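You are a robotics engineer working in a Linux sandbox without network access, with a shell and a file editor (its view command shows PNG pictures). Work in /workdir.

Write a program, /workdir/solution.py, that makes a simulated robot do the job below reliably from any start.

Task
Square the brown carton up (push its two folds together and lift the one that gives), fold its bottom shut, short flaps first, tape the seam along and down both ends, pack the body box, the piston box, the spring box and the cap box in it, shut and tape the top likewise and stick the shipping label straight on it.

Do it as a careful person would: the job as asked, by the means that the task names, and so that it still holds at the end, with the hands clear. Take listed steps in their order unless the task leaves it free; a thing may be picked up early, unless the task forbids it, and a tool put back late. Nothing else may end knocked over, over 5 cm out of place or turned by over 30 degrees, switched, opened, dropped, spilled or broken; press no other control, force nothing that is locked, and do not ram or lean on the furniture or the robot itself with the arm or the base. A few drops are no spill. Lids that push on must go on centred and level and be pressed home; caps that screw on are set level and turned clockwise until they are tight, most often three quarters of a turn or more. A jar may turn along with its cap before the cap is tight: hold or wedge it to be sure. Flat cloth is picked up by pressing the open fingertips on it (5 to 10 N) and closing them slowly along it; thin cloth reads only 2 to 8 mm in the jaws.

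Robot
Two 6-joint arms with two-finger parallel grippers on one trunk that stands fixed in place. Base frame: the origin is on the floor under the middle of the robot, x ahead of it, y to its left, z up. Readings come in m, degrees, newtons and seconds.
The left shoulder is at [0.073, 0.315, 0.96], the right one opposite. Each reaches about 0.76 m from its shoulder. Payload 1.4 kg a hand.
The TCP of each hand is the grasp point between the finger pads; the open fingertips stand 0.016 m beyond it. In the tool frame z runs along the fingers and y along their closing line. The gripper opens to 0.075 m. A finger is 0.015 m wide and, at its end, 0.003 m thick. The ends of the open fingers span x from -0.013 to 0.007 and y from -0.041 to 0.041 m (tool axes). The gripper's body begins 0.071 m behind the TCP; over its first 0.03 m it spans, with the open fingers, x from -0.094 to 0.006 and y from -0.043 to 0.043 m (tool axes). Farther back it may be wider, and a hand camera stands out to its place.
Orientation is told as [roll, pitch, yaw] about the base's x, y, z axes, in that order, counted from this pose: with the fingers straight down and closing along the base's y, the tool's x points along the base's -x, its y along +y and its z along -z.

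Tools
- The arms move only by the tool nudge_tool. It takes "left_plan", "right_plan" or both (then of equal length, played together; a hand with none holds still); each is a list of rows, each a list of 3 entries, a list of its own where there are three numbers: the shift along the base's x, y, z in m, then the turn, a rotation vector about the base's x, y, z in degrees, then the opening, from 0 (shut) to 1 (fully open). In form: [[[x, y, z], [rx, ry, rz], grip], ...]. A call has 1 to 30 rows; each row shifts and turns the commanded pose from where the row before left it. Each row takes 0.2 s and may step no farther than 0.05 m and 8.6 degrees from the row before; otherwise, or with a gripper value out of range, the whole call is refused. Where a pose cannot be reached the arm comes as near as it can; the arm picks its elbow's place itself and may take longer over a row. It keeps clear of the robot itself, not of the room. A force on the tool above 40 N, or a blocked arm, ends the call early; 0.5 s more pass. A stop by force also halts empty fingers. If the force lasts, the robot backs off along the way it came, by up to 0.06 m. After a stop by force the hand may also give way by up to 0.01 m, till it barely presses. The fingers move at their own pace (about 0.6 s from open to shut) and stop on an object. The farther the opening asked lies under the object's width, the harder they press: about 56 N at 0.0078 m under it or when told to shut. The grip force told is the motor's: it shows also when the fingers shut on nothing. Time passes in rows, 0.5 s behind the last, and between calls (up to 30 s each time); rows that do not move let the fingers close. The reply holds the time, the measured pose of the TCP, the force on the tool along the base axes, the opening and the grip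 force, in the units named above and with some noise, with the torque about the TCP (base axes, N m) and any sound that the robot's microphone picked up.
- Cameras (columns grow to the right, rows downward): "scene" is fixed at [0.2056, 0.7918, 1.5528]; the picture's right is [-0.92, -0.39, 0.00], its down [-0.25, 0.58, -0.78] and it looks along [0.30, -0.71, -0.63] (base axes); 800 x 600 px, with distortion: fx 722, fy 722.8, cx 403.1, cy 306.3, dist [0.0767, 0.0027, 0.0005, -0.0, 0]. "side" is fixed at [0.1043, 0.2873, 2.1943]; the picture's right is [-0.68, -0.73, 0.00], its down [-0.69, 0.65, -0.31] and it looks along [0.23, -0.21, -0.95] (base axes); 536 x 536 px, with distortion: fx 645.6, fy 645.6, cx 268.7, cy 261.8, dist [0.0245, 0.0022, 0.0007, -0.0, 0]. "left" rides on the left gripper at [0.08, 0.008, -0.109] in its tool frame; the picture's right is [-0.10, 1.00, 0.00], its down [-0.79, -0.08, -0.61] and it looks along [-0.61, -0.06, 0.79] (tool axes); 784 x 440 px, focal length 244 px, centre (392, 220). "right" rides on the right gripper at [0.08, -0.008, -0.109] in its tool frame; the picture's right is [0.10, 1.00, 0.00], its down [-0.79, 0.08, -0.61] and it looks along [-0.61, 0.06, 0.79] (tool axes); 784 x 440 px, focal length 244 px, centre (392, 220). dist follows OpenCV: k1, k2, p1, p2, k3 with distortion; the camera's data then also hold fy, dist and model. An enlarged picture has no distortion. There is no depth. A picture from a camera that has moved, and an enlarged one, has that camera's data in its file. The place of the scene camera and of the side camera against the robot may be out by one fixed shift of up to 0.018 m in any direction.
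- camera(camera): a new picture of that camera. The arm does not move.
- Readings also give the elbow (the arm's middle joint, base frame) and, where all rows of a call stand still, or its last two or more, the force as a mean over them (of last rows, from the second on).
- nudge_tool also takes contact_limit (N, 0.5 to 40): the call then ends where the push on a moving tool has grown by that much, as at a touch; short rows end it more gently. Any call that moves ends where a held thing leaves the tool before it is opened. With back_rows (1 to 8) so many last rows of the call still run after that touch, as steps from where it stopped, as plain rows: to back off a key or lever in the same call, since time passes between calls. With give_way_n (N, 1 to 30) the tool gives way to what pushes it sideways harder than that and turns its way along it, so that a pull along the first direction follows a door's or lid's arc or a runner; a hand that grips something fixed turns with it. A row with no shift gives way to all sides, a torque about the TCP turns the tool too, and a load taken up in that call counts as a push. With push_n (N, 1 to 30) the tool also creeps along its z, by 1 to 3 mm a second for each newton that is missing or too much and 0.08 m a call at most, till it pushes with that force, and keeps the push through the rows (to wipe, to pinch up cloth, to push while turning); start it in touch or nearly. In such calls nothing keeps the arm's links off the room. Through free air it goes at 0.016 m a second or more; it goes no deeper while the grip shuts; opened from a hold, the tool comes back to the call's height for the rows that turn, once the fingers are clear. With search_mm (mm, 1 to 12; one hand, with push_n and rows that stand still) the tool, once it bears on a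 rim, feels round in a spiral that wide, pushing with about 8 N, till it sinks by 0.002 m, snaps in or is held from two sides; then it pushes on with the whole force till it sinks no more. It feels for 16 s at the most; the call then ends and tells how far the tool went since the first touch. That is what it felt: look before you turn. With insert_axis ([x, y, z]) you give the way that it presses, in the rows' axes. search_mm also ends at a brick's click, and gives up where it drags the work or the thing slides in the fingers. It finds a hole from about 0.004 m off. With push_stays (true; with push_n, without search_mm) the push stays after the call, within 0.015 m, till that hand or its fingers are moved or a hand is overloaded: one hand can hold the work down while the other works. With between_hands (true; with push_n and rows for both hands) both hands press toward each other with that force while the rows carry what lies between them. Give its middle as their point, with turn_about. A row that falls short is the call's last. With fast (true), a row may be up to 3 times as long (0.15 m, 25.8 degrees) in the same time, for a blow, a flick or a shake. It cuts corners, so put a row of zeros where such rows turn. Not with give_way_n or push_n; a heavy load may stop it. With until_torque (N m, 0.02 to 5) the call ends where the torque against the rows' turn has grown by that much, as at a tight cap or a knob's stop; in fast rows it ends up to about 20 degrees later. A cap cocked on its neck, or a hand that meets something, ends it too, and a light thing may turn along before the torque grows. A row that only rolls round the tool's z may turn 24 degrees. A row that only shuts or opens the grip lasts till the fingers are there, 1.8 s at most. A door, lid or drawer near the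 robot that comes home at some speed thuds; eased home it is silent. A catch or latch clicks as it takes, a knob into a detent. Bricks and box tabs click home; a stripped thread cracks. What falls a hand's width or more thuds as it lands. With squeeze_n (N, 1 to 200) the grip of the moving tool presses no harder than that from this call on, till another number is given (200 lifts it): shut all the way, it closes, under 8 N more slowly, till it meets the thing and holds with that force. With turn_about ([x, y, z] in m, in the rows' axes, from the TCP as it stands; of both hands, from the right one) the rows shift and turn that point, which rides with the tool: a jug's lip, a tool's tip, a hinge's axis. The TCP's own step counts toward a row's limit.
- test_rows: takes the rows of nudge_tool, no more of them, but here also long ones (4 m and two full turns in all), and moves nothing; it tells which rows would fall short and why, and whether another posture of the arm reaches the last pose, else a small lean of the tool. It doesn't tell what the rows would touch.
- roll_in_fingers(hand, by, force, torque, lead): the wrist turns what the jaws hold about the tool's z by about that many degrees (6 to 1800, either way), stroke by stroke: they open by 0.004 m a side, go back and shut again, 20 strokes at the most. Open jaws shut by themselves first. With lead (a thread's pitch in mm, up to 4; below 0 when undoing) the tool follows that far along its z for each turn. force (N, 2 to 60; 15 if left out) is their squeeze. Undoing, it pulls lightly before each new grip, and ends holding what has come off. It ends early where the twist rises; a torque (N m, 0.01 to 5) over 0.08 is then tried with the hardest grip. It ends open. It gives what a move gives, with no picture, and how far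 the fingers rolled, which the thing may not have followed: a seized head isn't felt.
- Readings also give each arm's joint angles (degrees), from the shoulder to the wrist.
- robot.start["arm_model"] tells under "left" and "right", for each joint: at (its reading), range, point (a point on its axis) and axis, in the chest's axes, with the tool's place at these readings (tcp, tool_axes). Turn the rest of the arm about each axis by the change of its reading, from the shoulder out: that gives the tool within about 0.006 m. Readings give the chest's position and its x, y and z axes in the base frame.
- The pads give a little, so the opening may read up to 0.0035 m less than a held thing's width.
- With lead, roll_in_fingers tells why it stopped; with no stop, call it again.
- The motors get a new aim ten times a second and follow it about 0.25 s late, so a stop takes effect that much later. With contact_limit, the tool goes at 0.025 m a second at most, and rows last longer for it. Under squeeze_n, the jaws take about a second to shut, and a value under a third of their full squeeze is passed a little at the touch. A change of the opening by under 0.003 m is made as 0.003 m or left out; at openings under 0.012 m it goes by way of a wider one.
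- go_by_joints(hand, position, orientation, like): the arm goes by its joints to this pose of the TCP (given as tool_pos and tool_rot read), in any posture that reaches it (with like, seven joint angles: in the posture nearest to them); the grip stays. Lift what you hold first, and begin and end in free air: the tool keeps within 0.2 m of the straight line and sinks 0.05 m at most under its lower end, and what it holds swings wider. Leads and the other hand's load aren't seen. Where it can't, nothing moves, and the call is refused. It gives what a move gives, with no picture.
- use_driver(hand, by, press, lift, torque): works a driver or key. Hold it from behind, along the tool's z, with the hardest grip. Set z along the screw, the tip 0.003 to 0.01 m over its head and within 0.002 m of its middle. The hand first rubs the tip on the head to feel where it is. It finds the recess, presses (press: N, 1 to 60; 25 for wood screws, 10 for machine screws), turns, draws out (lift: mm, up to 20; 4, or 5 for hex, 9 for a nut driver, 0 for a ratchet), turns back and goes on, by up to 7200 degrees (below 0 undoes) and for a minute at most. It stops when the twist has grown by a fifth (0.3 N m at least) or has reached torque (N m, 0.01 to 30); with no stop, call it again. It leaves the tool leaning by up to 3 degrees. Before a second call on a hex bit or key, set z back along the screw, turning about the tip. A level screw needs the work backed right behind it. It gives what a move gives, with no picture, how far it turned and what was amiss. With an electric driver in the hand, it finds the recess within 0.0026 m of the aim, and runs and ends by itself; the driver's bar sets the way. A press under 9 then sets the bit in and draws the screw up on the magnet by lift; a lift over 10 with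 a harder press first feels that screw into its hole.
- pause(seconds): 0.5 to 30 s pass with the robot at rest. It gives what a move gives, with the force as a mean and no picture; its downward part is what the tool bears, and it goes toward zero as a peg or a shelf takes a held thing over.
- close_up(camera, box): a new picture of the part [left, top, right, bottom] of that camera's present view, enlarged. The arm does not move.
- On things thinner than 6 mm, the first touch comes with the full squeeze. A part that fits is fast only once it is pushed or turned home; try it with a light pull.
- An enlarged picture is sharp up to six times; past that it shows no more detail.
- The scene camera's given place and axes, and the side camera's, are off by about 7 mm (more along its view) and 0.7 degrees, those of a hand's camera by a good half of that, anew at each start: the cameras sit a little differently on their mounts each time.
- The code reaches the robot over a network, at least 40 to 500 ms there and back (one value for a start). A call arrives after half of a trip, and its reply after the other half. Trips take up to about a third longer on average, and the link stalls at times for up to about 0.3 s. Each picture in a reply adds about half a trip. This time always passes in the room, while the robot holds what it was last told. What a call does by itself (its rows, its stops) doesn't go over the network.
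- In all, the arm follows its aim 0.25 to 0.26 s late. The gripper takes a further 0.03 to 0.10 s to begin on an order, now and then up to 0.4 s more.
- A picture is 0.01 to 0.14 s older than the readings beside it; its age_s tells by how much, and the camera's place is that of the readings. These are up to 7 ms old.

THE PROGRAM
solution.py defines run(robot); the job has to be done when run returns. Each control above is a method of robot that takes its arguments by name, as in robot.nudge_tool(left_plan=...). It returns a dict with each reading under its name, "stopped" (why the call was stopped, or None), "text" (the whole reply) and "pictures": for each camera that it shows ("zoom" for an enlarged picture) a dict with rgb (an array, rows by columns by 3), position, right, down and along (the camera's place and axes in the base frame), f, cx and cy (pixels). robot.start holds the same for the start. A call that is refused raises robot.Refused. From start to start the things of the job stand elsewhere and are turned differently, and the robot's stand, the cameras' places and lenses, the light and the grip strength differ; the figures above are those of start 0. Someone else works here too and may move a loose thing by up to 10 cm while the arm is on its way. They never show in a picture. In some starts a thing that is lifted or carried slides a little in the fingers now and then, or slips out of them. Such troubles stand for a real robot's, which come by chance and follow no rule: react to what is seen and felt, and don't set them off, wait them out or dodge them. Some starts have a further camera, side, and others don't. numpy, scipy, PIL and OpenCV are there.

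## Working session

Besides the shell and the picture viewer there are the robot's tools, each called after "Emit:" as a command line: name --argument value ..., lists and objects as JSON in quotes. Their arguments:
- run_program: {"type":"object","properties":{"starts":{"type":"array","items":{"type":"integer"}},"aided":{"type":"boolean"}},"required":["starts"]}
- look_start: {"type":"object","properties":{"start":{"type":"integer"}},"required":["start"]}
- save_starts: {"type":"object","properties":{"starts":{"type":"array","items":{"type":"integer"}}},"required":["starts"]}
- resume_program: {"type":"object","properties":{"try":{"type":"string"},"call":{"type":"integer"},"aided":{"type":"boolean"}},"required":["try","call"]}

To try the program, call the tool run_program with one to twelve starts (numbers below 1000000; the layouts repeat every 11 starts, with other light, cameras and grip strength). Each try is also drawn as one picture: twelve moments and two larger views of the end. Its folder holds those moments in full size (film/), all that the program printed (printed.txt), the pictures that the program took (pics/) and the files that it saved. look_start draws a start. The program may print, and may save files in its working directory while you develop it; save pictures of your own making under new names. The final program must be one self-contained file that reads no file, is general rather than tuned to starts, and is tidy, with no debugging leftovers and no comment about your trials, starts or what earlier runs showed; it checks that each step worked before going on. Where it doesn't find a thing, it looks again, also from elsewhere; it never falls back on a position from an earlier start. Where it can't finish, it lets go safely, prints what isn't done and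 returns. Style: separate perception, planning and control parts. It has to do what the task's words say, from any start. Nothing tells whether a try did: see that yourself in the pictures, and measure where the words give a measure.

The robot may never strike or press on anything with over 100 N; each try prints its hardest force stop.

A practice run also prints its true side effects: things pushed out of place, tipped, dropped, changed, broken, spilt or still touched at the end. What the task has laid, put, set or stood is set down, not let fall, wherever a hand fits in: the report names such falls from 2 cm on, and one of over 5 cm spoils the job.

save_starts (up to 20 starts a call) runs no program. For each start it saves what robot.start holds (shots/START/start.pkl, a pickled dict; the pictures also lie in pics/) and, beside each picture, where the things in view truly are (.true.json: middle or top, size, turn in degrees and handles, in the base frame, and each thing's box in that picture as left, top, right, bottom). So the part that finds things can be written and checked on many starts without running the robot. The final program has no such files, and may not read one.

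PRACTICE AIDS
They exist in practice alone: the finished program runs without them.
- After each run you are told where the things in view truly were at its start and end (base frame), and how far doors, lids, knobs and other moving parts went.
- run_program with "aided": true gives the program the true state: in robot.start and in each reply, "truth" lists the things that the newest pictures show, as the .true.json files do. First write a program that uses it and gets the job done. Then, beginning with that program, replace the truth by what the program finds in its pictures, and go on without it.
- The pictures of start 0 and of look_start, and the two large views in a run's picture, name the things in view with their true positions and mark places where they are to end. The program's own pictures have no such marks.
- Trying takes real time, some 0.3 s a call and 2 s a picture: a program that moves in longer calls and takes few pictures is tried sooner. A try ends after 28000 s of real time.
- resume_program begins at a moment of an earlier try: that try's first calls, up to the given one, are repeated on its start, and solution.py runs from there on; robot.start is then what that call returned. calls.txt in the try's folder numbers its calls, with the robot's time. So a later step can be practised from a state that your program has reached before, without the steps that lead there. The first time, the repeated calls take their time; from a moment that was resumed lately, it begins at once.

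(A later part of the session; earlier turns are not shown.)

```bash
cd /workdir; sed -n 1,400p src/plan.py
```

```text
# ---------------------------------------------------------------------------
# Planning: where the hands go for each step
# ---------------------------------------------------------------------------

NATURAL = [(-15, 80), (-55, 55), (-110, 110)]


def natural(hand, point, lean, swing, roll):
    """Tool axes at a place: leaning out along the arm, swung to its left, and rolled."""
    return rot(Z, heading(point - arm_base(hand))) @ rot(Y, -lean) @ rot(X, swing) @ TOOL_DOWN @ rot(Z, roll)


REST = {hand: Pose((0.3, 0.36 * side, 1.03), aim(-15 * side, 30)) for hand, side in SIDE.items()}
LOOKOUTS = [REST] + [{**REST, hand: Pose((0.33, 0.08 * side, 1.05), aim(-25 * side, 25))} for hand, side in SIDE.items()]
UNKNOWN_ROOM = Room(TRUNK + [Box(Pose((0.6, 0, TABLE_Z)), (0.4, 1.0, 0.12))])


def touching(point, axes, tip=FINGERTIP):
    """The tool's pose with these axes that brings a point of the tool to a place."""
    return Pose(point - axes @ tip, axes)


def pressing(point, axes, way, opening=0.0):
    """The tool's pose with these axes whose fingertips touch a face at this point, going this way into it."""
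    local = way @ axes
    corner = vec(0.0005 + 0.0065 * math.tanh(8 * local[0]), 0.003 * math.tanh(8 * local[1]), 0)
    return touching(point - abs(local[1]) * opening / 2 * way, axes, FINGERTIP + corner)


def pad_of(axes, way):
    """The end of the open hand's finger pad that faces this way."""
    return FINGERTIP - np.sign(way @ axes[:, 1]) * FULL_OPENING / 2 * Y


def outline(boxes, spacing=0.03):
    """Small spheres along the long edges of flat blocks, to test them for room."""
    points = []
    for box in boxes:
        a, b = (np.linspace(-half, half, int(2 * half / spacing) + 2) for half in box.half[:2])
        points += [box.frame * vec(x, y, 0) for x in a for y in b if x in a[[0, -1]] or y in b[[0, -1]]]
    return np.column_stack([points, np.full(len(points), CARD / 2)])


def placed(pose, spheres):
    return np.column_stack([pose * spheres[:, :3], spheres[:, 3]])


BLANK_MIDDLE = vec(WIDTH / 2, 0, 0.004)
BLANK_RIM = outline([Box(Pose(BLANK_MIDDLE), ((LENGTH + WIDTH) / 2, DEPTH / 2 + FLAP, 0))], 0.025)
OUTER_TIP = FINGERTIP - (0, FULL_OPENING / 2, 0)


def flat_pose(x, y, yaw):
    """The pose of a flat blank with its middle here."""
    return Pose((x, y, TABLE_Z + CARD / 2), rot(Z, yaw)) * Pose(-BLANK_MIDDLE * (1, 1, 0))


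class Squaring:
    """The left hand pins the bottom layer by the ledge of its flap; the right pushes the far fold in and lifts it."""

    BOUNDS = [(-0.01, 0.025), (25, 29), (-6, 6), (-0.034, -0.022), (-10, 40), (-10, 45), (0, 42), (-30, 25)]
    LEDGE = -DEPTH / 2 - FLAP

    def __init__(self, carton, ledge, lean, twist, along, first_lean, last_lean, roll, turn):
        self.carton, self.ledge, self.along, self.floor = carton, ledge, along, 0.0
        self.pin_axes = rot(X, lean) @ aim(0, twist)
        self.lift = first_lean, last_lean, roll, turn

    def pin(self, inward, height):
        """The left hand, so far inside the ledge's edge and so high over the table."""
        return self.carton * touching(vec(self.ledge, self.LEDGE + inward, height - CARD / 2), self.pin_axes)

    def fold(self, opening, shift=(0, 0, 0)):
        """The right hand at the fold when the carton stands this far open."""
        first_lean, last_lean, roll, turn = self.lift
        share, angle = min(opening, 90) / 90, math.radians(opening)
        axes = rot(Y, 14 + roll * min(opening, 110) / 90) @ rot(X, first_lean + share * (last_lean - first_lean)) @ aim(90 + share * turn)
        corner = vec(LENGTH / 2 + WIDTH * math.cos(angle), self.along, CARD / 2 + WIDTH * math.sin(angle))
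        below = 0.009 + 0.012 * min(1, opening / 40)
        beside = 0.002 + 0.004 * math.sin(angle) + below * max(0.0, -math.cos(angle)) / math.sin(max(angle, 1))
        return self.carton * touching(corner + (beside, 0, self.floor - below) + np.array(shift), axes, OUTER_TIP)

    def ease(self, clutter, room):
        shapes = {'right': OPEN_HAND}
        marks = [ease(room, self.pin(0.004, 0.004), self.fold(opening), shapes) for opening in (45, 90, 146)]
        return blend(marks + [ease(room, self.pin(-0.02, 0.004), self.fold(2, (0.014, 0, 0)), shapes, clutter)])

    @classmethod
    def plan(cls, world):
        clutter, room = Room(world.clutter()), Room([TABLE] + world.clutter())
        values, mark = best(lambda *values: cls(world.carton, *values).ease(clutter, room), cls.BOUNDS, enough=0.4)
        log('   plan square', values, mark)  #DEV
        return cls(world.carton, *values)


def gun_spheres():
    handle = [(*(HANDLE + (x, 0, 0)), 0.018) for x in (-0.05, -0.025, 0, 0.025, 0.05)]
    roll = [(*(ROLL + 0.028 * level(angle)), GUN_HEIGHT) for angle in range(0, 360, 45)]
    nose = [(*(ROLLER + share * (ROLL - ROLLER) + (0, 0, z)), 0.015) for share in (0, 0.2, 0.4) for z in (-0.014, 0.014)]
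    return np.array(handle + roll + nose)


GUN_SPHERES = gun_spheres()
GUN_GRIP = 0.7


def gun_grasp(facing, lean, along):
    """The tool in the gun's axes, across the handle. `facing` is 1 with the camera toward the nose, -1 toward the butt."""
    fingers = rot(Y, -lean) @ -Z
    return Pose((along, HANDLE[1], 0.002), axes_zx(fingers, facing * X))


def lying_gun(x, y, yaw, height=0.0):
    return Pose((x, y, TABLE_Z + GUN_HEIGHT + height), rot(Z, yaw))


GUN_GRASPS = {-1: [(10, 45), (-0.085, -0.062)], 1: [(-3, 16), (-0.072, -0.056)]}


def gun_ease(world, gun, grasp):
    """How well the right hand can take or leave the gun here, from above."""
    clutter = Room(world.clutter(gun=False) + (world.carton_boxes() if world.opening > 10 else []))
    shapes = {'right': hand_spheres(GUN_GRIP * FULL_OPENING)}
    hand = gun * grasp
    marks = [ease(clutter, right=hand, shapes=shapes, fingers=clutter), ease(clutter, right=hand.shifted(0.06 * Z), shapes=shapes)]
    if gun is not world.gun_home:
        marks += [(clutter.gap(placed(gun, GUN_SPHERES)) - 0.004) / 0.015, (gun.p[0] - world.edge - 0.045) / 0.03]
    return blend(marks)


def plan_gun_stand(world):
    """Where the gun waits with its nose toward the robot, out of the way, and how the hand holds it for taping."""
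    home = world.gun_home.p

    def score(x, y, yaw, *grasp):
        gun = lying_gun(x, y, yaw)
        intrusion = max((gun * (HANDLE - (0.06, 0, 0)))[1] + 0.011, (gun * ROLL)[1] + 0.04) - home[1]
        return blend([gun_ease(world, gun, gun_grasp(1, *grasp)), 0.55]) - 10 * intrusion - 3 * (x - world.edge) + 0.02 * grasp[0]

    values, mark = best(score, [(world.edge + 0.05, world.edge + 0.15), (home[1] - 0.05, home[1] + 0.03), (155, 190)] + GUN_GRASPS[1])
    log('   plan stand', values, mark, gun_ease(world, lying_gun(*values[:3]), gun_grasp(1, *values[3:])), values[:2] - (world.edge, home[1]))  #DEV
    return lying_gun(*values[:3]), gun_grasp(1, *values[3:])


def plan_gun_turn(world, taping_grasp):
    """A place on the bench where the hand can hold the gun either way round, and the grasp that reaches its home."""
    height = 0.012 if world.opening < 10 else 0.0

    def score(x, y, yaw, *values):
        gun, grasp = lying_gun(x, y, yaw, height), gun_grasp(-1, *values)
        marks = [gun_ease(world, gun, grasp), gun_ease(world, gun, taping_grasp), gun_ease(world, world.gun_home, grasp)]
        if height:
            inside = (LENGTH + WIDTH) / 2 - 0.03, DEPTH / 2 + FLAP - 0.03
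            marks += list((inside - np.abs(world.carton.inv() * (gun * ROLL) - BLANK_MIDDLE)[:2]) / 0.03)
        return blend(marks)

    place = [(world.edge + 0.05, world.edge + 0.3), (world.gun_home.p[1] - 0.03, world.tray.p[1] - 0.15)]
    values, mark = max((best(score, place + [yaws] + GUN_GRASPS[-1], 20, 1) for yaws in ((60, 150), (-110, -15))), key=lambda option: option[1])
    log('   plan turn', values, mark)  #DEV
    return lying_gun(*values[:3], height), gun_grasp(-1, *values[3:])


OVERBENT = outline([box for name, box in carton_boxes(Pose(), 148, {}).items() if 'left' in name])


FLAP_GRIP = 0.55
FLAP_HAND = hand_spheres(FLAP_GRIP * FULL_OPENING)


def flap_grasp(flap, end, facing, along, slant, depth):
    """The tool that holds a flap by its faces, so far from its middle and so deep from its free edge."""
    return flap.frame * touching(vec(along, end * (FLAP / 2 - depth), 0), axes_zy(rot(Z, slant) @ (-end * Y), facing * Z))


def plan_blank(world):
    """Where the flat blank has to lie for both hands to get at it, and to have room for opening it."""
    clutter, room = Room(world.clutter()), Room([TABLE] + world.clutter())
    now = world.carton * BLANK_MIDDLE

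    def score(x, y, yaw, *hands):
        carton = flat_pose(x, y, yaw)
        squaring = Squaring(carton, *hands)
        marks = [(clutter.gap(placed(carton, BLANK_RIM)) - 0.004) / 0.012, clutter.gap(placed(carton, OVERBENT)) / 0.012,
                 (squaring.pin(-0.03, 0).p[0] - world.edge - 0.015) / 0.02]
        moved = math.hypot(x - now[0], y - now[1]) + 0.003 * abs(wrap(yaw - heading(world.carton.R[:, 0])))
        return blend(marks + [squaring.ease(clutter, room), 1.2]) - moved

    middle = (world.tray.p + world.gun_home.p) / 2
    bounds = [(world.edge + 0.14, world.edge + 0.3), (middle[1] - 0.06, middle[1] + 0.04), (-110, -70)] + Squaring.BOUNDS
    values, mark = best(score, bounds, enough=0.6)
    log('   plan blank', values, mark)  #DEV
    return flat_pose(*values[:3])


class Dragging:
    """Both hands press on the flat blank with their fingertips and slide it over the table."""

    BOUNDS = [(-180, 180), (-0.1, 0.1), (-0.06, 0.06)] + 2 * NATURAL
    TOP = 0.010

    def __init__(self, start, goal, bearing, x, y, *turns):
        self.start, self.goal = (pose * Pose(BLANK_MIDDLE) for pose in (start, goal))
        self.spot = level(bearing) * (0.15, 0.10, 0)
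        self.bulge, self.turns = vec(x, y, 0), {'left': turns[:3], 'right': turns[3:]}

    def middle(self, share):
        return self.start.toward(self.goal, share).shifted(math.sin(math.pi * share) * self.bulge)

    def hand(self, hand, share, off=0.0):
        point = self.middle(share) * (SIDE[hand] * self.spot)
        point[2] = TABLE_Z + self.TOP + off
        return pressing(point, natural(hand, point, *self.turns[hand]), -Z)

    @classmethod
    def plan(cls, world, goal):
        clutter, room = Room(world.clutter()), Room([TABLE] + world.clutter())
        shares = np.linspace(0, 1, 3 + int(world.carton.gap(goal)[1] / 20))
        rim = BLANK_RIM - (*BLANK_MIDDLE, 0)

        def score(*values):
            plan = cls(world.carton, goal, *values)
            hands = [[plan.hand(hand, share) for hand in SIDE] for share in shares]
            marks = [ease(room, *pair, fingers=clutter) for pair in hands] + [(pose.p[0] - world.edge - 0.01) / 0.02 for pair in hands for pose in pair]
            marks += [clutter.gap(placed(plan.middle(share), rim)) / 0.01 for share in np.linspace(0, 1, 2 * len(shares))[1:-1]]
            lean = sum(math.hypot(*turns[:2]) for turns in plan.turns.values())
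            return blend(marks + [1.0]) + 4 * np.linalg.norm(plan.spot) - 3 * np.abs(plan.bulge).sum() - 0.004 * lean

        values, mark = best(score, cls.BOUNDS, enough=0.6)
        log('   plan drag', values.round(2), mark)  #DEV
        return cls(world.carton, goal, *values)


BODY_MIDDLE = vec(0, 0, (CARD + WIDTH) / 2)


def standing_pose(x, y, seam, end):
    """The pose of the square carton with this end (bottom -1, top 1) up, its left wall toward the heading `seam`."""
    axes = axes_zx(cross(-level(seam), end * Z), -level(seam))
    return Pose((x, y, TABLE_Z + DEPTH / 2 + (CARD if end > 0 else FLAP)), axes) * Pose(-BODY_MIDDLE)


def rim_of(carton):
    """Axes in the middle of the standing carton's upper rim, x along the seam toward the left wall, z up; and which end is up."""
    end = 1 if carton.R[2, 1] > 0 else -1
    return Pose(carton * (BODY_MIDDLE + end * DEPTH / 2 * Y), axes_zx(end * carton.R[:, 1], -carton.R[:, 0])), end


BULK = np.array([(*BODY_MIDDLE + (x * LENGTH / 2, y * (DEPTH / 2 + FLAP), z * WIDTH / 2), CARD)
                 for x, y, z in itertools.product(np.linspace(-1, 1, 7), repeat=3) if sorted(np.abs((x, y, z)))[1] == 1])


def resting_marks(world, clutter, carton):
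    """How well the square carton keeps off other things and the table's edge."""
    bulk = placed(carton, BULK)
    overhang = 0.0 if abs(carton.R[2, 1]) > 0.7 else 0.06
    return [(clutter.gap(bulk) - 0.018) / 0.02, (bulk[:, 0].min() + overhang - world.edge - 0.01) / 0.02]


def flap_face(rim, outward, fold, radius, along):
    """A point on the outside of the upper flap that lies this way from the rim's middle, and the way into the flap there."""
    short = abs(outward[0]) > 0.5
    hinge = outward * (LENGTH if short else WIDTH) / 2 - SHORT_INSET * short * Z + along * (Y if short else X)
    angle = math.radians(fold)
    normal = math.cos(angle) * outward + math.sin(angle) * Z
    return rim * (hinge + radius * (math.cos(angle) * Z - math.sin(angle) * outward) + CARD * normal), -rim.R @ normal


def upper_flap(carton, outward):
    """The name of the upper flap that lies this way from the rim's middle."""
    rim, end = rim_of(carton)
    way = carton.R.T @ rim.R @ outward
    return ('right' if way[0] > 0.5 else 'left' if way[0] < -0.5 else 'back' if way[2] > 0 else 'front'), end


def rooms_with(world, states):
    """The room with the carton in it, for each of these changes to the upper flaps."""
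    base = Room([TABLE] + world.clutter())
    return [base.plus(carton_boxes(world.carton, 90, {**world.flaps, **{upper_flap(world.carton, way): fold for way, fold in state}}).values())
            for state in states]


def body_box(world):
    """The block round the square carton with its flaps, in axes at the middle of its body."""
    low, high = (DEPTH / 2 + (CARD if world.flaps.get(('front', end), 0) > 70 else FLAP) for end in (-1, 1))
    return Box(Pose((0, (high - low) / 2, 0)), (LENGTH / 2 + CARD, (high + low) / 2, WIDTH / 2 + CARD))


class Turning:
    """The way of the carton through the air from one pose to another."""

    BOUNDS = [(-0.1, 0.1), (-0.14, 0.12), (0.0, 0.13), (-40, 40)]
    CLEAR = 0.03

    def __init__(self, start, goal, x, y, z, swerve):
        self.ends = [pose * BODY_MIDDLE for pose in (start, goal)]
        up = start.R @ goal.R[2]
        self.axes, self.tip = start.R, unit(cross(up, Z) + 1e-9) * math.degrees(math.acos(min(1.0, up[2])))
        self.yaw = heading((goal.R @ (from_rotvec(self.tip) @ start.R).T)[:, 0])
        self.bulge, self.swerve = vec(x, y, z), swerve

    def body(self, share, lift=None):
        arch, tipped = math.sin(math.pi * share), share * share * (3 - 2 * share)
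        place = self.ends[0] + share * (self.ends[1] - self.ends[0]) + arch * self.bulge + (self.CLEAR if lift is None else lift) * Z
        return Pose(place, rot(Z, share * self.yaw + arch * self.swerve) @ from_rotvec(tipped * self.tip) @ self.axes)

    def marks(self, room, box):
        """How well the carton keeps clear of the room on its way, and how direct that is."""
        corners = np.column_stack([np.vstack([box.corners(), (box.corners() + box.corners()[::-1] * (1, -1, -1)) / 2]), np.zeros(16)])
        marks = [(room.gap(placed(self.body(share), corners)) - 0.012) / 0.015 for share in (0.17, 0.33, 0.5, 0.67, 0.83)]
        return marks + [1.2], np.abs(self.bulge).sum() + 0.002 * abs(self.swerve)


class FlapCarrying(Turning):
    """One hand holds the carton by a flap at one end."""

    GRASP = [(-0.045, 0.045), (-60, 60), (0.018, 0.034)]

    def __init__(self, start, goal, hand, grasp, *way):
        super().__init__(start, goal, *(way or (0, 0, 0, 0)))
        self.hand_name, self.goal, self.grasp = hand, goal, Pose(-BODY_MIDDLE) * grasp

    def hand(self, share, lift=None, off=0.0):
        return (self.body(share, lift) * self.grasp).backed(off)

    @classmethod
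    def plan(cls, world, goal, end, turns=(0, 180), slack=()):
        """The way to a pose, which may be turned by one of these angles, and shifted and turned within the slack."""
        room, clutter, box = Room([TABLE] + world.clutter()), Room(world.clutter()), body_box(world)
        passed = room if cls.CLEAR > 0.01 else clutter
        boxes = carton_boxes(Pose(), world.opening, world.flaps)
        walls = [wall for wall in wall_frames(90) if abs(world.flaps.get((wall, end), 0)) < 25]
        card = {wall: Room([part.moved(Pose(-BODY_MIDDLE)) for name, part in boxes.items() if name != (wall, end)]) for wall in walls}

        def way(turn, hand, wall, facing, *values):
            x, y, more = values[7:] or (0, 0, 0)
            place = Pose(goal * BODY_MIDDLE + (x, y, 0), rot(Z, turn + more) @ goal.R) * Pose(-BODY_MIDDLE)
            return cls(world.carton, place, hand, flap_grasp(boxes[wall, end], end, facing, *values[:3]), *values[3:7])

        def judge(turn, hand, wall, facing, *values):
            plan = way(turn, hand, wall, facing, *values)
            stages, marks, detour = [(0, 0, 0.05), (0, 0), (1,), (1, 0, 0.05)], [1.2], 0.0
            if len(values) > 3:
                stages, (marks, detour) = stages + [(0.25,), (0.5,), (0.75,)], plan.marks(passed, box)
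            if len(values) > 7:
                marks += resting_marks(world, clutter, plan.goal)
            marks += [(card[wall].gap(placed(plan.grasp.backed(off), FLAP_HAND)) - 0.005) / 0.012 for off in (0, 0.025)]
            marks += [ease(room, **{hand: plan.hand(*stage)}, shapes={hand: FLAP_HAND}, fingers=room) for stage in stages]
            return blend(marks), detour + 0.002 * abs(plan.yaw) + 2 * abs(values[0]) + 0.002 * abs(values[1]) + 25 * max(0.0, 0.028 - values[2])

        def score(*values):
            return np.subtract(*judge(*values))

        kinds = list(itertools.product(turns, SIDE, walls, (1, -1)))
        rough = {kind: max(score(*kind, along, slant, 0.022) for along in (-0.03, 0, 0.03) for slant in range(-54, 55, 18)) for kind in kinds}
        options = []
        for kind in sorted(kinds, key=rough.get, reverse=True)[:4]:
            options.append((kind, *best(lambda *values: score(*kind, *values), cls.GRASP + cls.BOUNDS + list(slack), 24, 1)))
            if not -1.1 < max(option[2] for option in options) < 0.25:
                break
        kind, values, _ = max(options, key=lambda option: option[2])
        log('   plan flap carry', values.round(3), kind, judge(*kind, *values)[0])  #DEV
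        return way(*kind, *values), judge(*kind, *values)[0]


class FlapSliding(FlapCarrying):
    """The carton stays on the table. Once packed, it is too heavy for a flap's crease."""

    BOUNDS = [(-0.05, 0.05), (-0.05, 0.05), (0.0, 1e-4), (-10, 10)]
    CLEAR = 0.001


class Tipping:
    """Each hand presses one finger pad on a long wall, near the upper corner of the near end, and they lift it.
    The carton swivels between the pads, rolls over the far edge of its flaps and comes to lie on its far end."""

    PIVOT, REACH = vec(-0.08, 0, 0.024), WIDTH / 2 + CARD / 2
    STRUT = vec(LENGTH / 2 + CARD, 0, -DEPTH / 2 - FLAP) - PIVOT
    CREST = math.degrees(math.atan2(STRUT[0], -STRUT[2]))
    SHAPES = {hand: OPEN_HAND for hand in SIDE}
    BOUNDS = 2 * [(35, 60), (-25, 25), (-50, 20), (-20, 60)] + [(-0.06, 0.1), (-0.06, 0.1), (-35, 10)]
    HANDY = 0.57, 0.0, -42

    def __init__(self, world, *values):
        self.turns, self.move = np.reshape(values[:8], (2, 4)), np.array(values[8:])
        along = world.carton.R[:, 0] * np.sign(world.carton.R[0, 0])
        self.start = Pose(world.carton * BODY_MIDDLE, rot(Z, heading(along))) * Pose(self.PIVOT)
        self.carton = self.start.inv() * world.carton
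        self.box = body_box(world).moved(self.carton * Pose(BODY_MIDDLE))

    def body(self, tilt, lift=0.0):
        """The axes at the pivot, y toward the left hand, when the carton is tilted so far."""
        x, y, yaw = min(1.0, tilt / self.CREST) * self.move
        strut, turn = rot(Y, tilt) @ self.STRUT, rot(Z, yaw) @ self.start.R
        place = vec(*self.start.p[:2] + (x, y), TABLE_Z - strut[2] + lift) + max(0.0, -strut[0]) * turn[:, 0]
        return Pose(place, turn @ rot(Y, tilt))

    def hands(self, tilt, lift=0.0, off=0.0):
        """Both hands, so far off the walls, and the way from the right one to the left."""
```

```bash
cd /workdir; sed -n 400,778p src/plan.py
```

```text
        """Both hands, so far off the walls, and the way from the right one to the left."""
        body, poses = self.body(tilt, lift), []
        for side, (slant, twist, first, more) in zip(SIDE.values(), self.turns):
            axes = rot(Y, first + tilt / 90 * more - tilt) @ rot(X, -side * slant) @ TOOL_DOWN @ rot(Z, twist)
            poses.append(body * touching(side * (self.REACH + off) * Y, axes, pad_of(axes, -side * Y)))
        return *poses, body.R[:, 1]

    @classmethod
    def plan(cls, world):
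        clutter, room = Room(world.clutter()), Room([TABLE] + world.clutter())

        def score(*values):
            plan, marks = cls(world, *values), [1.0]
            corners = np.column_stack([plan.box.corners(), np.zeros(8)])
            for tilt, off in ((0, 0.012), (0, 0), (28, 0), (cls.CREST, 0), (90, 0), (90, 0.012)):
                body, (left, right, across) = plan.body(tilt), plan.hands(tilt, 0, off)
                card = Room([plan.box.moved(body)])
                idle = np.array([(*(pose * pad_of(pose.R, side * across)), 0.007) for pose, side in ((left, 1), (right, -1))])
                marks += [ease(room.plus([plan.box.moved(body)]), left, right, cls.SHAPES, clutter), (card.gap(idle) - 0.004) / 0.01,
                          (clutter.gap(placed(body, corners)) - 0.012) / 0.015]
            marks += [(clutter.gap(placed(plan.body(cls.CREST) * Pose(R=rot(Y, swing)), corners)) - 0.012) / 0.015 for swing in (25, 50)]
            awkward = np.abs(np.subtract((*body.p[:2], heading(across) - 90), cls.HANDY)) @ (6, 1, 0.02)
            return blend(marks) - 0.01 * np.abs(plan.turns[:, 1]).sum() - awkward

        values, mark = best(score, cls.BOUNDS, 30, 2, 0.4)
        log('   plan tip', values.round(2), mark)  #DEV
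        return cls(world, *values), mark


def work_place(world, end):
    """Where the carton is to stand, with this end up, for its short flaps and for packing: x, y and the seam's heading."""
    y = min(max(0.06 if end > 0 else 0.02, world.gun.p[1] + 0.19), world.tray.p[1] - 0.25)
    return max(0.44, world.edge + (0.075 if end > 0 else 0.088)), y, 67 + 145 * y if end > 0 else 90, end


GOODS_WIDE, GOODS_NARROW = 0.068, 0.055
GOODS_SPHERES = np.array([(x, y, 0, GOODS_HALF[2]) for x in (-0.007, 0.007) for y in (-0.027, 0, 0.027)])


def goods_grasp(facing, along, lean):
    """The tool in a box's axes, across it: so far toward its camera's side and leaning so that the camera rises."""
    return Pose(R=rot(Z, 90 * facing)) * Pose((along, 0, GOODS_HALF[2] - 0.001), axes_zx(rot(Y, -lean) @ -Z, X))


def goods_ease(room, box, grasp):
    """How well the left hand can take or leave a box here."""
    shapes = {'left': hand_spheres(GOODS_WIDE)}
    return blend([ease(room, (box * grasp).shifted(lift * Z), shapes=shapes) for lift in (0, 0.05)]
                 + [room.gap(placed(box * grasp, shapes['left'])) / 0.008])


def room_without(world, name):
    return Room([TABLE] + world.fixtures() + world.carton_boxes() + [Box(pose, GOODS_HALF) for other, pose in world.goods.items() if other != name])


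class Packing:
    """The left hand sets a box down in one quarter of the carton. The hand is nearly as long as the carton,
    so it holds the box by one end and goes in leaning, with its camera toward that quarter's end."""

    SHAPE, HOVER = hand_spheres(GOODS_NARROW), 0.01
    BOUNDS = [(-0.028, -0.005), (8, 25), (0.05, 0.055), (0.031, 0.038), (-14, 14), (-6, 6), (-6, 6), (-0.04, 0.04), (-0.04, 0.04)] + 3 * [(-20, 20)]

    def __init__(self, world, quarter, along, lean, x, y, roll, pitch, yaw, *entry):
        self.hold, rim = (along, lean), rim_of(world.carton)[0]
        self.grasp, turn = goods_grasp(1, along, lean), rot(Z, yaw - 90 * quarter[0])
        axes = turn @ rot(Y, roll) @ rot(X, pitch)
        self.end = rim * Pose((quarter[0] * x, quarter[1] * y, CARD - DEPTH + self.HOVER + np.abs(axes[2]) @ GOODS_HALF), axes)
        self.rest = rim * Pose((quarter[0] * x, quarter[1] * y, CARD - DEPTH + GOODS_HALF[2]), turn)
        self.above = nudged(self.end, np.array((*entry[:2], DEPTH + FLAP + 0.004, *entry[2:])))
        self.cost = 0.01 * math.hypot(roll, pitch) + 0.003 * np.linalg.norm(entry[2:])

    def box(self, share):
        """The box on its way from over the carton (0) to its floor (1)."""
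        pose = self.above.toward(self.end, min(1.0, 1.5 * share))
        return Pose((*pose.p[:2], np.interp(share, (0, 1), (self.above.p[2], self.end.p[2]))), pose.R)

    @classmethod
    def plan(cls, world, name, quarter):
        sides = Room([Box(pose, GOODS_HALF) for other, pose in world.goods.items() if other != name]
                     + [Box(box.frame * Pose(-0.05 * Z), box.half + 0.05 * Z)
                        for key, box in carton_boxes(world.carton, 90, world.flaps).items() if key[1] != -1])

        def score(*values):
            plan, marks = cls(world, quarter, *values), [1.0]
            for share in (0, 0.25, 0.45, 0.65, 0.85, 1):
                q, margin = inverse('left', plan.box(share) * plan.grasp)
                marks += [(margin - 4) / 12, sides.gap(arm_spheres('left', q, cls.SHAPE)[7:]) / 0.01, sides.gap(placed(plan.box(share), GOODS_SPHERES)) / 0.01]
            return blend(marks) - plan.cost

        values, mark = best(score, cls.BOUNDS, 24, 2, 0.1)
        log('   plan pack', name, quarter, values.round(3), mark)  #DEV
        return cls(world, quarter, *values), mark


def plan_goods_grasp(world, name, hold):
    """The way round in which a box is best taken with this hold, and how well that goes."""
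    room = room_without(world, name)
    return max(((facing, goods_ease(room, world.goods[name], goods_grasp(facing, *hold))) for facing in (1, -1)), key=lambda option: option[1])


def plan_goods_turn(world, name, hold):
    """A place on the tray where a box can be taken with this hold, and the grasp that brings it there."""
    room, box = room_without(world, name), world.goods[name]
    others = Room([Box(pose, GOODS_HALF) for other, pose in world.goods.items() if other != name])

    def place(x, y, turn):
        return Pose((*(world.tray * vec(x, y, 0))[:2], box.p[2]), rot(Z, turn) @ box.R)

    def score(facing, x, y, turn, along, lean):
        goal, grasp = place(x, y, turn), goods_grasp(facing, along, lean)
        corners = Box(goal, GOODS_HALF).corners()
        marks = [goods_ease(room, pose, grasp) for pose in (box, goal)] + [max(goods_ease(room, goal, goods_grasp(way, *hold)) for way in (1, -1))]
        marks += [(others.gap(placed(goal, GOODS_SPHERES)) - 0.008) / 0.01, *((TRAY_HALF - np.abs(world.tray.inv() * corners).max(axis=0))[:2] / 0.008)]
        return blend(marks + [1.0]) - 3 * abs(along)

    facing = plan_goods_grasp(world, name, (0, -15))[0]
    values, mark = best(lambda *values: score(facing, *values), [(-0.06, 0.06), (-0.09, 0.09), (-95, 95), (-0.02, 0.025), (-35, 5)], 16, 2, 0.3)
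    log('   plan goods turn', name, values.round(3), mark)  #DEV
    return place(*values[:3]), goods_grasp(facing, *values[3:])


SEAM_OPENING = 0.028
SEAM_HAND = hand_spheres(SEAM_OPENING)


class Folding:
    """Each hand pushes one of two opposite flaps in, so that the pushes cancel."""

    def __init__(self, world, last):
        self.rim, self.last, self.along = rim_of(world.carton)[0], last, 0.0

    def way(self, hand):
        """The way from the rim's middle to this hand's flap."""
        return self.AXIS * SIDE[hand] * np.sign(self.rim.R[1] @ self.AXIS)

    def radius(self, fold):
        return np.interp(fold, *self.RADII)

    def hand(self, hand, fold, off=0.0, radius=None):
        """The hand so far off the flap at this fold."""
        point, inward = flap_face(self.rim, self.way(hand), fold, radius or self.radius(fold), self.along)
        return self.contact(hand, fold, point - off * inward, inward)

    def push(self, hand, fold):
        """The push that the flap takes at this fold."""
        return flap_face(self.rim, self.way(hand), fold, 0, 0)[1] * self.MOMENT / self.radius(fold)

    def reached(self, hand, tip):
        """The fold of the flap when the hand's fingertips are here, and how far they have slid toward its crease."""
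        fold = min(range(-10, int(self.last) + 10, 2), key=lambda fold: np.linalg.norm(self.hand(hand, fold) * FINGERTIP - tip))
        meant, outer = (self.hand(hand, fold, 0, self.radius(fold) + more) * FINGERTIP for more in (0, 0.01))
        return fold, (meant - tip) @ unit(outer - meant)

    def marks(self, rooms):
        return [ease(room, *(self.hand(hand, fold) for hand, fold in zip(SIDE, folds)), self.SHAPES) for folds, room in rooms.items()]

    @classmethod
    def plan(cls, world, last):
        stages = cls.stages(last)
        ways = [cls(world, last, *np.mean(cls.BOUNDS, axis=1)).way(hand) for hand in SIDE]
        rooms = dict(zip(stages, rooms_with(world, [zip(ways, folds) for folds in stages])))

        def score(*values):
            plan = cls(world, last, *values)
            return blend(plan.marks(rooms) + [1.2]) - plan.cost

        values, mark = best(score, cls.BOUNDS, 24, 2, 0.2)
        log('   plan fold', values.round(2), mark)  #DEV
        return cls(world, last, *values), mark


class ShortFolding(Folding):
    """Both short flaps go in together. The spread fingertips keep the walls square."""

    AXIS, MOMENT, RADII = X, 0.28, ((0, 90), (0.06, 0.06))
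    OPENINGS = {'left': 0.06, 'right': 0.06}
    SHAPES = {hand: hand_spheres(opening) for hand, opening in OPENINGS.items()}
    BOUNDS = 2 * [(45, 68), (5, 58), (-20, 20), (-20, 20)]

    def __init__(self, world, last, *values):
        super().__init__(world, last)
        self.leans = {'left': values[:4], 'right': values[4:]}
        self.cost = 0.008 * np.abs(values[2:4] + values[6:]).sum()

    @staticmethod
    def stages(last):
        return [(fold, fold) for fold in np.linspace(0, last, 4)]

    def contact(self, hand, fold, point, inward):
        lean, sideways = (np.interp(fold, (0, self.last), self.leans[hand][k:k + 2]) for k in (0, 2))
        axes = self.rim.R @ rot(self.way(hand), sideways) @ aim(heading(-self.way(hand)), lean)
        return pressing(point, axes, inward, self.OPENINGS[hand])


class LongFolding(Folding):
    """The right hand folds its flap with one finger and hooks the other over the carton's edge, while the left hand braces.
    Then the left hand folds its own, takes it anew, open across the seam, and ends with a finger on each flap."""

    AXIS, MOMENT, RADII, BRACE, HOOK = Y, 0.36, ((55, 80), (0.06, 0.054)), 0.032, 0.054
    OPENINGS = {'left': 0.0, 'right': FULL_OPENING}
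    SHAPES = {hand: hand_spheres(opening) for hand, opening in OPENINGS.items()}
    BOUNDS = NATURAL + [(5, 50), (17, 24), (-10, 10), (-0.035, 0.0), (0.055, 0.082), (10, 42)]

    def __init__(self, world, last, *values):
        super().__init__(world, last)
        self.near = -np.sign(self.rim.R[0, 0])
        self.along, self.place, self.lean = self.near * values[6], self.near * values[7], values[8]
        self.turns = {'left': natural('left', self.rim.p, *values[:3]), 'right': self.across('right', *values[3:6])}
        self.cost = 0.005 * abs(values[5]) + 3 * abs(values[6])

    @staticmethod
    def stages(last):
        return [(0, 0), (0, 45), (0, 90), (45, 90), (90, 90)]

    def across(self, hand, lean, tilt=0.0, twist=0.0):
        """Tool axes that close across the seam, leaning along it and tilted away from the other hand."""
        return self.rim.R @ rot(X, -self.way(hand)[1] * tilt) @ aim(heading(-self.near * X) + twist, lean)

    def contact(self, hand, fold, point, inward):
        axes = self.turns[hand]
        outward = axes[:, 1] * np.sign(axes[:, 1] @ self.rim.R @ self.way(hand))
        return pressing(point, axes, inward).shifted(self.OPENINGS[hand] / 2 * outward)

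    def seam_hand(self, fold, off=0.0):
        """The left hand across the seam, with one finger so far off its flap at this fold, and the way into the flap."""
        way = self.way('left')
        point, inward = flap_face(self.rim, way, fold, (WIDTH - SEAM_OPENING) / 2, self.place)
        return pressing(point - off * inward, self.across('left', self.lean), inward).shifted(-SEAM_OPENING / 2 * self.rim.R @ way), inward

    def marks(self, rooms):
        shapes, hook = {**self.SHAPES, 'left': SEAM_HAND}, self.hand('right', 90)
        return super().marks(rooms) + [ease(rooms[90, 90], self.seam_hand(*stage)[0], hook, shapes) for stage in ((40, 0.01), (90, 0))] + [
            ease(rooms[0, 0], self.hand('left', 0, 0, self.BRACE))]


class Taping:
    """The roller goes up the far end, along the seam and down the near end, while the left hand holds the carton.

    Places are those of the roller's axle, in the axes of the rim."""

    END, TOP, DROP = LENGTH / 2 + CARD + 0.008, 0.009, 0.055
    BOUNDS = [(0, 14), (0, 40), (54, 70), (-0.05, 0.06)] + NATURAL

    def __init__(self, rim, grasp, first_tilt, middle_tilt, last_tilt, place, *turns):
        self.rim, self.grasp = Pose(rim.p, axes_zx(Z, -np.sign(rim.R[0, 0]) * rim.R[:, 0])), grasp
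        self.tilts, self.shift = (first_tilt, middle_tilt, last_tilt), np.zeros(3)
        point = self.rim * vec(place, -WIDTH / 2 + 0.018, CARD / 2)
        self.steady, self.cost = pressing(point, natural('left', point, *turns), -Z), 2 * abs(place)

    def hand(self, place, height, tilt=None):
        """At no tilt the gun's nose points down; with more, the handle leads."""
        tilt = np.interp(place, (-self.END, -0.04, self.END - 0.02), self.tilts) if tilt is None else tilt
        axes = self.rim.R @ np.column_stack([-Z, -X, Y]) @ rot(Z, tilt)
        return touching(self.rim * (vec(place, 0, height) + self.shift), axes, ROLLER) * self.grasp

    def mark(self, clutter, seam_hold=None):
        half = (LENGTH / 2 + CARD, WIDTH / 2 + CARD, (self.rim.p[2] - TABLE_Z) / 2)
        room, gun = clutter.plus([Box(self.rim * Pose(-half[2] * Z), half)]), hand_spheres(0.022, placed(self.grasp.inv(), GUN_SPHERES))
        early = [self.hand(-self.END - 0.022, -self.DROP), self.hand(-self.END - 0.022, 0.01), self.hand(-0.05, self.TOP)]
        late = [self.hand(place, self.TOP) for place in (-0.05, 0.02, self.END)] + [self.hand(self.END + 0.005, -self.DROP, tilt) for tilt in (None, 30)]
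        marks = [ease(room, seam_hold, hand, {'left': SEAM_HAND, 'right': gun}, None) for hand in early]
        marks += [ease(room, right=early[0], shapes={'right': gun}, fingers=clutter)]
        return blend(marks + [ease(room, self.steady, hand, {'right': gun}, None) for hand in late] + [1.2]) - self.cost

    @classmethod
    def plan(cls, world, grasp, seam_hold):
        rim, clutter = rim_of(world.carton)[0], Room(world.clutter(gun=False) + [TABLE])
        values, mark = best(lambda *values: cls(rim, grasp, *values).mark(clutter, seam_hold), cls.BOUNDS, enough=0.3)
        log('   plan tape', values.round(2), mark)  #DEV
        return cls(rim, grasp, *values), mark

    @classmethod
    def place(cls, world, grasp, end):
        """Where the carton is to stand, with this end up, for its long flaps and the tape: x, y and the seam's heading."""
        clutter, things = Room(world.clutter(gun=False) + [TABLE]), Room(world.clutter())

        def score(x, y, seam, *values):
            carton = standing_pose(x, y, seam, end)
            marks = [cls(rim_of(carton)[0], grasp, *values).mark(clutter), 0.6] + resting_marks(world, things, carton)
            return blend(marks) - 0.003 * abs(seam - 160) - 0.5 * math.hypot(x - 0.46, y)

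        values, mark = best(score, [(0.42, 0.6), (-0.08, 0.16), (150, 175)] + cls.BOUNDS, enough=0.2)
        log('   plan tape place', values.round(2), mark)  #DEV
        return (*values[:3], end)


class Labelling:
    """The right hand lifts the label's free tab with one finger, pinches it and lays the label on a top flap, far end first.
    The left hand pins it there while the right draws its finger off the glue, and then rubs it down.

    A label's axes have y along it, away from the tab."""

    GAP, BITE, TAB, ASIDE, PIN = 0.026, 0.013, 0.038, 0.031, 0.042
    BOUNDS = [(35, 56), (30, 50), (-25, 25)] + NATURAL
    SHAPES = {'right': hand_spheres(GAP)}

    def __init__(self, label, top, facing, side, first_pitch, last_pitch, skew, *turns):
        self.label, self.facing, self.pitches, self.skew = label, facing, (first_pitch, last_pitch), skew
        along = top.R[:, 0] * np.sign(top.R[0, 0])
        self.goal = Pose(top.p, axes_zy(Z, along)) * Pose((side * self.ASIDE, 0, 0))
        self.rub_axes = natural('left', self.goal.p, *turns)

    def pinch(self, label, pitch, ahead, height, opening=0.0):
        """The right hand with the end of a label's tab on its lower finger, so far from where that end lies when flat."""
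        axes = label.R @ rot(X, -pitch) @ rot(Z, self.skew) @ axes_zx(Y, self.facing * X)
        return touching(label * vec(0, ahead - LABEL_HALF[1], height), axes, FINGERTIP - (0, np.sign(axes[2, 1]) * opening / 2, self.BITE))

    def taking(self, ahead, height, opening=0.0):
        return self.pinch(self.label, self.pitches[0], ahead, height, opening)

    def laying(self, slope, lift=0.0, opening=0.0):
        """The right hand when the label's far end is in its place and the part beyond the tab rises toward it at this slope."""
        rise = vec(0, 1, 0) * 2 * LABEL_HALF[1] - (2 * LABEL_HALF[1] - self.TAB) * (rot(X, -slope) @ Y) - self.TAB * (rot(X, -self.pitches[1]) @ Y)
        return self.pinch(self.goal, self.pitches[1], rise[1], rise[2] + lift, opening)

    def rub(self, x, y, height=0.0):
        return pressing(self.goal * vec(x, y, height), self.rub_axes, -Z)

    @classmethod
    def plan(cls, world, top):
        room = world.room()

        def score(*values):
            plan = cls(world.label, top, *values)
            poses = [plan.taking(*place, cls.GAP) for place in ((-0.025, 0.02), (0, -0.007), (0, 0.1))] + [plan.laying(50, 0.03)]
            marks = [ease(room, right=pose, shapes=cls.SHAPES) for pose in poses]
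            marks += [ease(room, plan.rub(0, cls.PIN), plan.laying(0).backed(back), cls.SHAPES, apart=0.025) for back in (0, 0.03)]
            marks += [ease(room, plan.rub(x, y, 0.01)) for x in (-0.025, 0.025) for y in (-0.05, 0.05)]
            return blend(marks + [0.8]) - 0.01 * (sum(plan.pitches) + abs(plan.skew))

        options = [(kind, *best(lambda *values: score(*kind, *values), cls.BOUNDS, 12, 1)) for kind in itertools.product((1, -1), repeat=2)]
        kind, values, mark = max(options, key=lambda option: option[2])
        log('   plan label', kind, values.round(1), mark + 0.01 * sum(values[:2]))  #DEV
        return cls(world.label, top, *kind, *values)


CAMERA_AXES = np.array([[0, 1, 0], [-0.79, 0, -0.61], [-0.61, 0, 0.79]]).T
CAMERA = {hand: Pose((0.08, 0.008 * side, -0.109), rot(Z, 5.7 * side) @ axes_zx(CAMERA_AXES[:, 2], Y)) for hand, side in SIDE.items()}


def plan_look(room, hand, target, eye, shape=OPEN_HAND):
    """A free pose from which the hand's camera, near the place `eye`, has the target in the open part of its picture."""
    def pose(x, y, z, *turns):
        return touching(eye + (x, y, z), natural(hand, eye, *turns), CAMERA[hand].p)

    def score(*values):
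        right, down, along = (pose(*values) * CAMERA[hand]).inv() * target
        off = math.hypot(math.atan2(right, along) / 2, math.atan2(down, along) + 0.36)
        return blend([ease(room, **{hand: pose(*values)}, shapes={hand: shape}, fingers=room), 0.6]) - 3 * off ** 2 - 6 * np.linalg.norm(values[:3])

    values, mark = best(score, [(-0.1, 0.1)] * 3 + [(-30, 80)] + NATURAL[1:], 20, 2, 0.2)
    log('   plan look', values.round(2), mark)  #DEV
    return pose(*values)


def plan_survey(world, hand, start, count=10):
    """Poses, as unlike each other as can be, from which the hand's camera has several things in view."""
    room, chance = world.room(), np.random.default_rng(0)
    other = arm_spheres(OTHER[hand], inverse(OTHER[hand], REST[OTHER[hand]])[0], OPEN_HAND)
    marks = np.vstack([world.carton * BLANK_RIM[::8, :3], *(pose.p for pose in world.goods.values()), world.gun * ROLL, world.gun * HANDLE, world.label.p])
    options = []
    for _ in range(4000):
        point = chance.uniform((0.28, -0.2, 0.82), (0.62, 0.4, 1.04)) * (1, SIDE[hand], 1)
        pose = Pose(point, natural(hand, point, *chance.uniform(*np.transpose(NATURAL))))
        q, margin = inverse(hand, pose)
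        right, down, along = ((pose * CAMERA[hand]).inv() * marks).T
        seen = (along < 0.5) & (np.abs(right) < 1.45 * along) & (down > -0.8 * along) & (down < np.maximum(0, 1.5 * np.abs(right) - 0.9 * along))
        if margin > 8 and seen.sum() >= 6:
            spheres = arm_spheres(hand, q, OPEN_HAND)
            if min(room.gap(spheres[7:]), clearance(spheres, other) - 0.02) > 0.045:
                options.append(q)
    options, chosen = np.array(options), [start]
    for _ in range(count):
        chosen.append(options[np.linalg.norm((options[:, None] - chosen) * (1.5, 2, 1.5, 1, 1.2, 0.8), axis=2).min(axis=1).argmax()])
    way, left = chosen[:1], chosen[1:]
    while left:
        way.append(left.pop(np.argmin([np.abs(q - way[-1]).max() for q in left])))
    log('   plan survey', hand, len(options))  #DEV
    return [forward(hand, q) for q in way[1:]]
```

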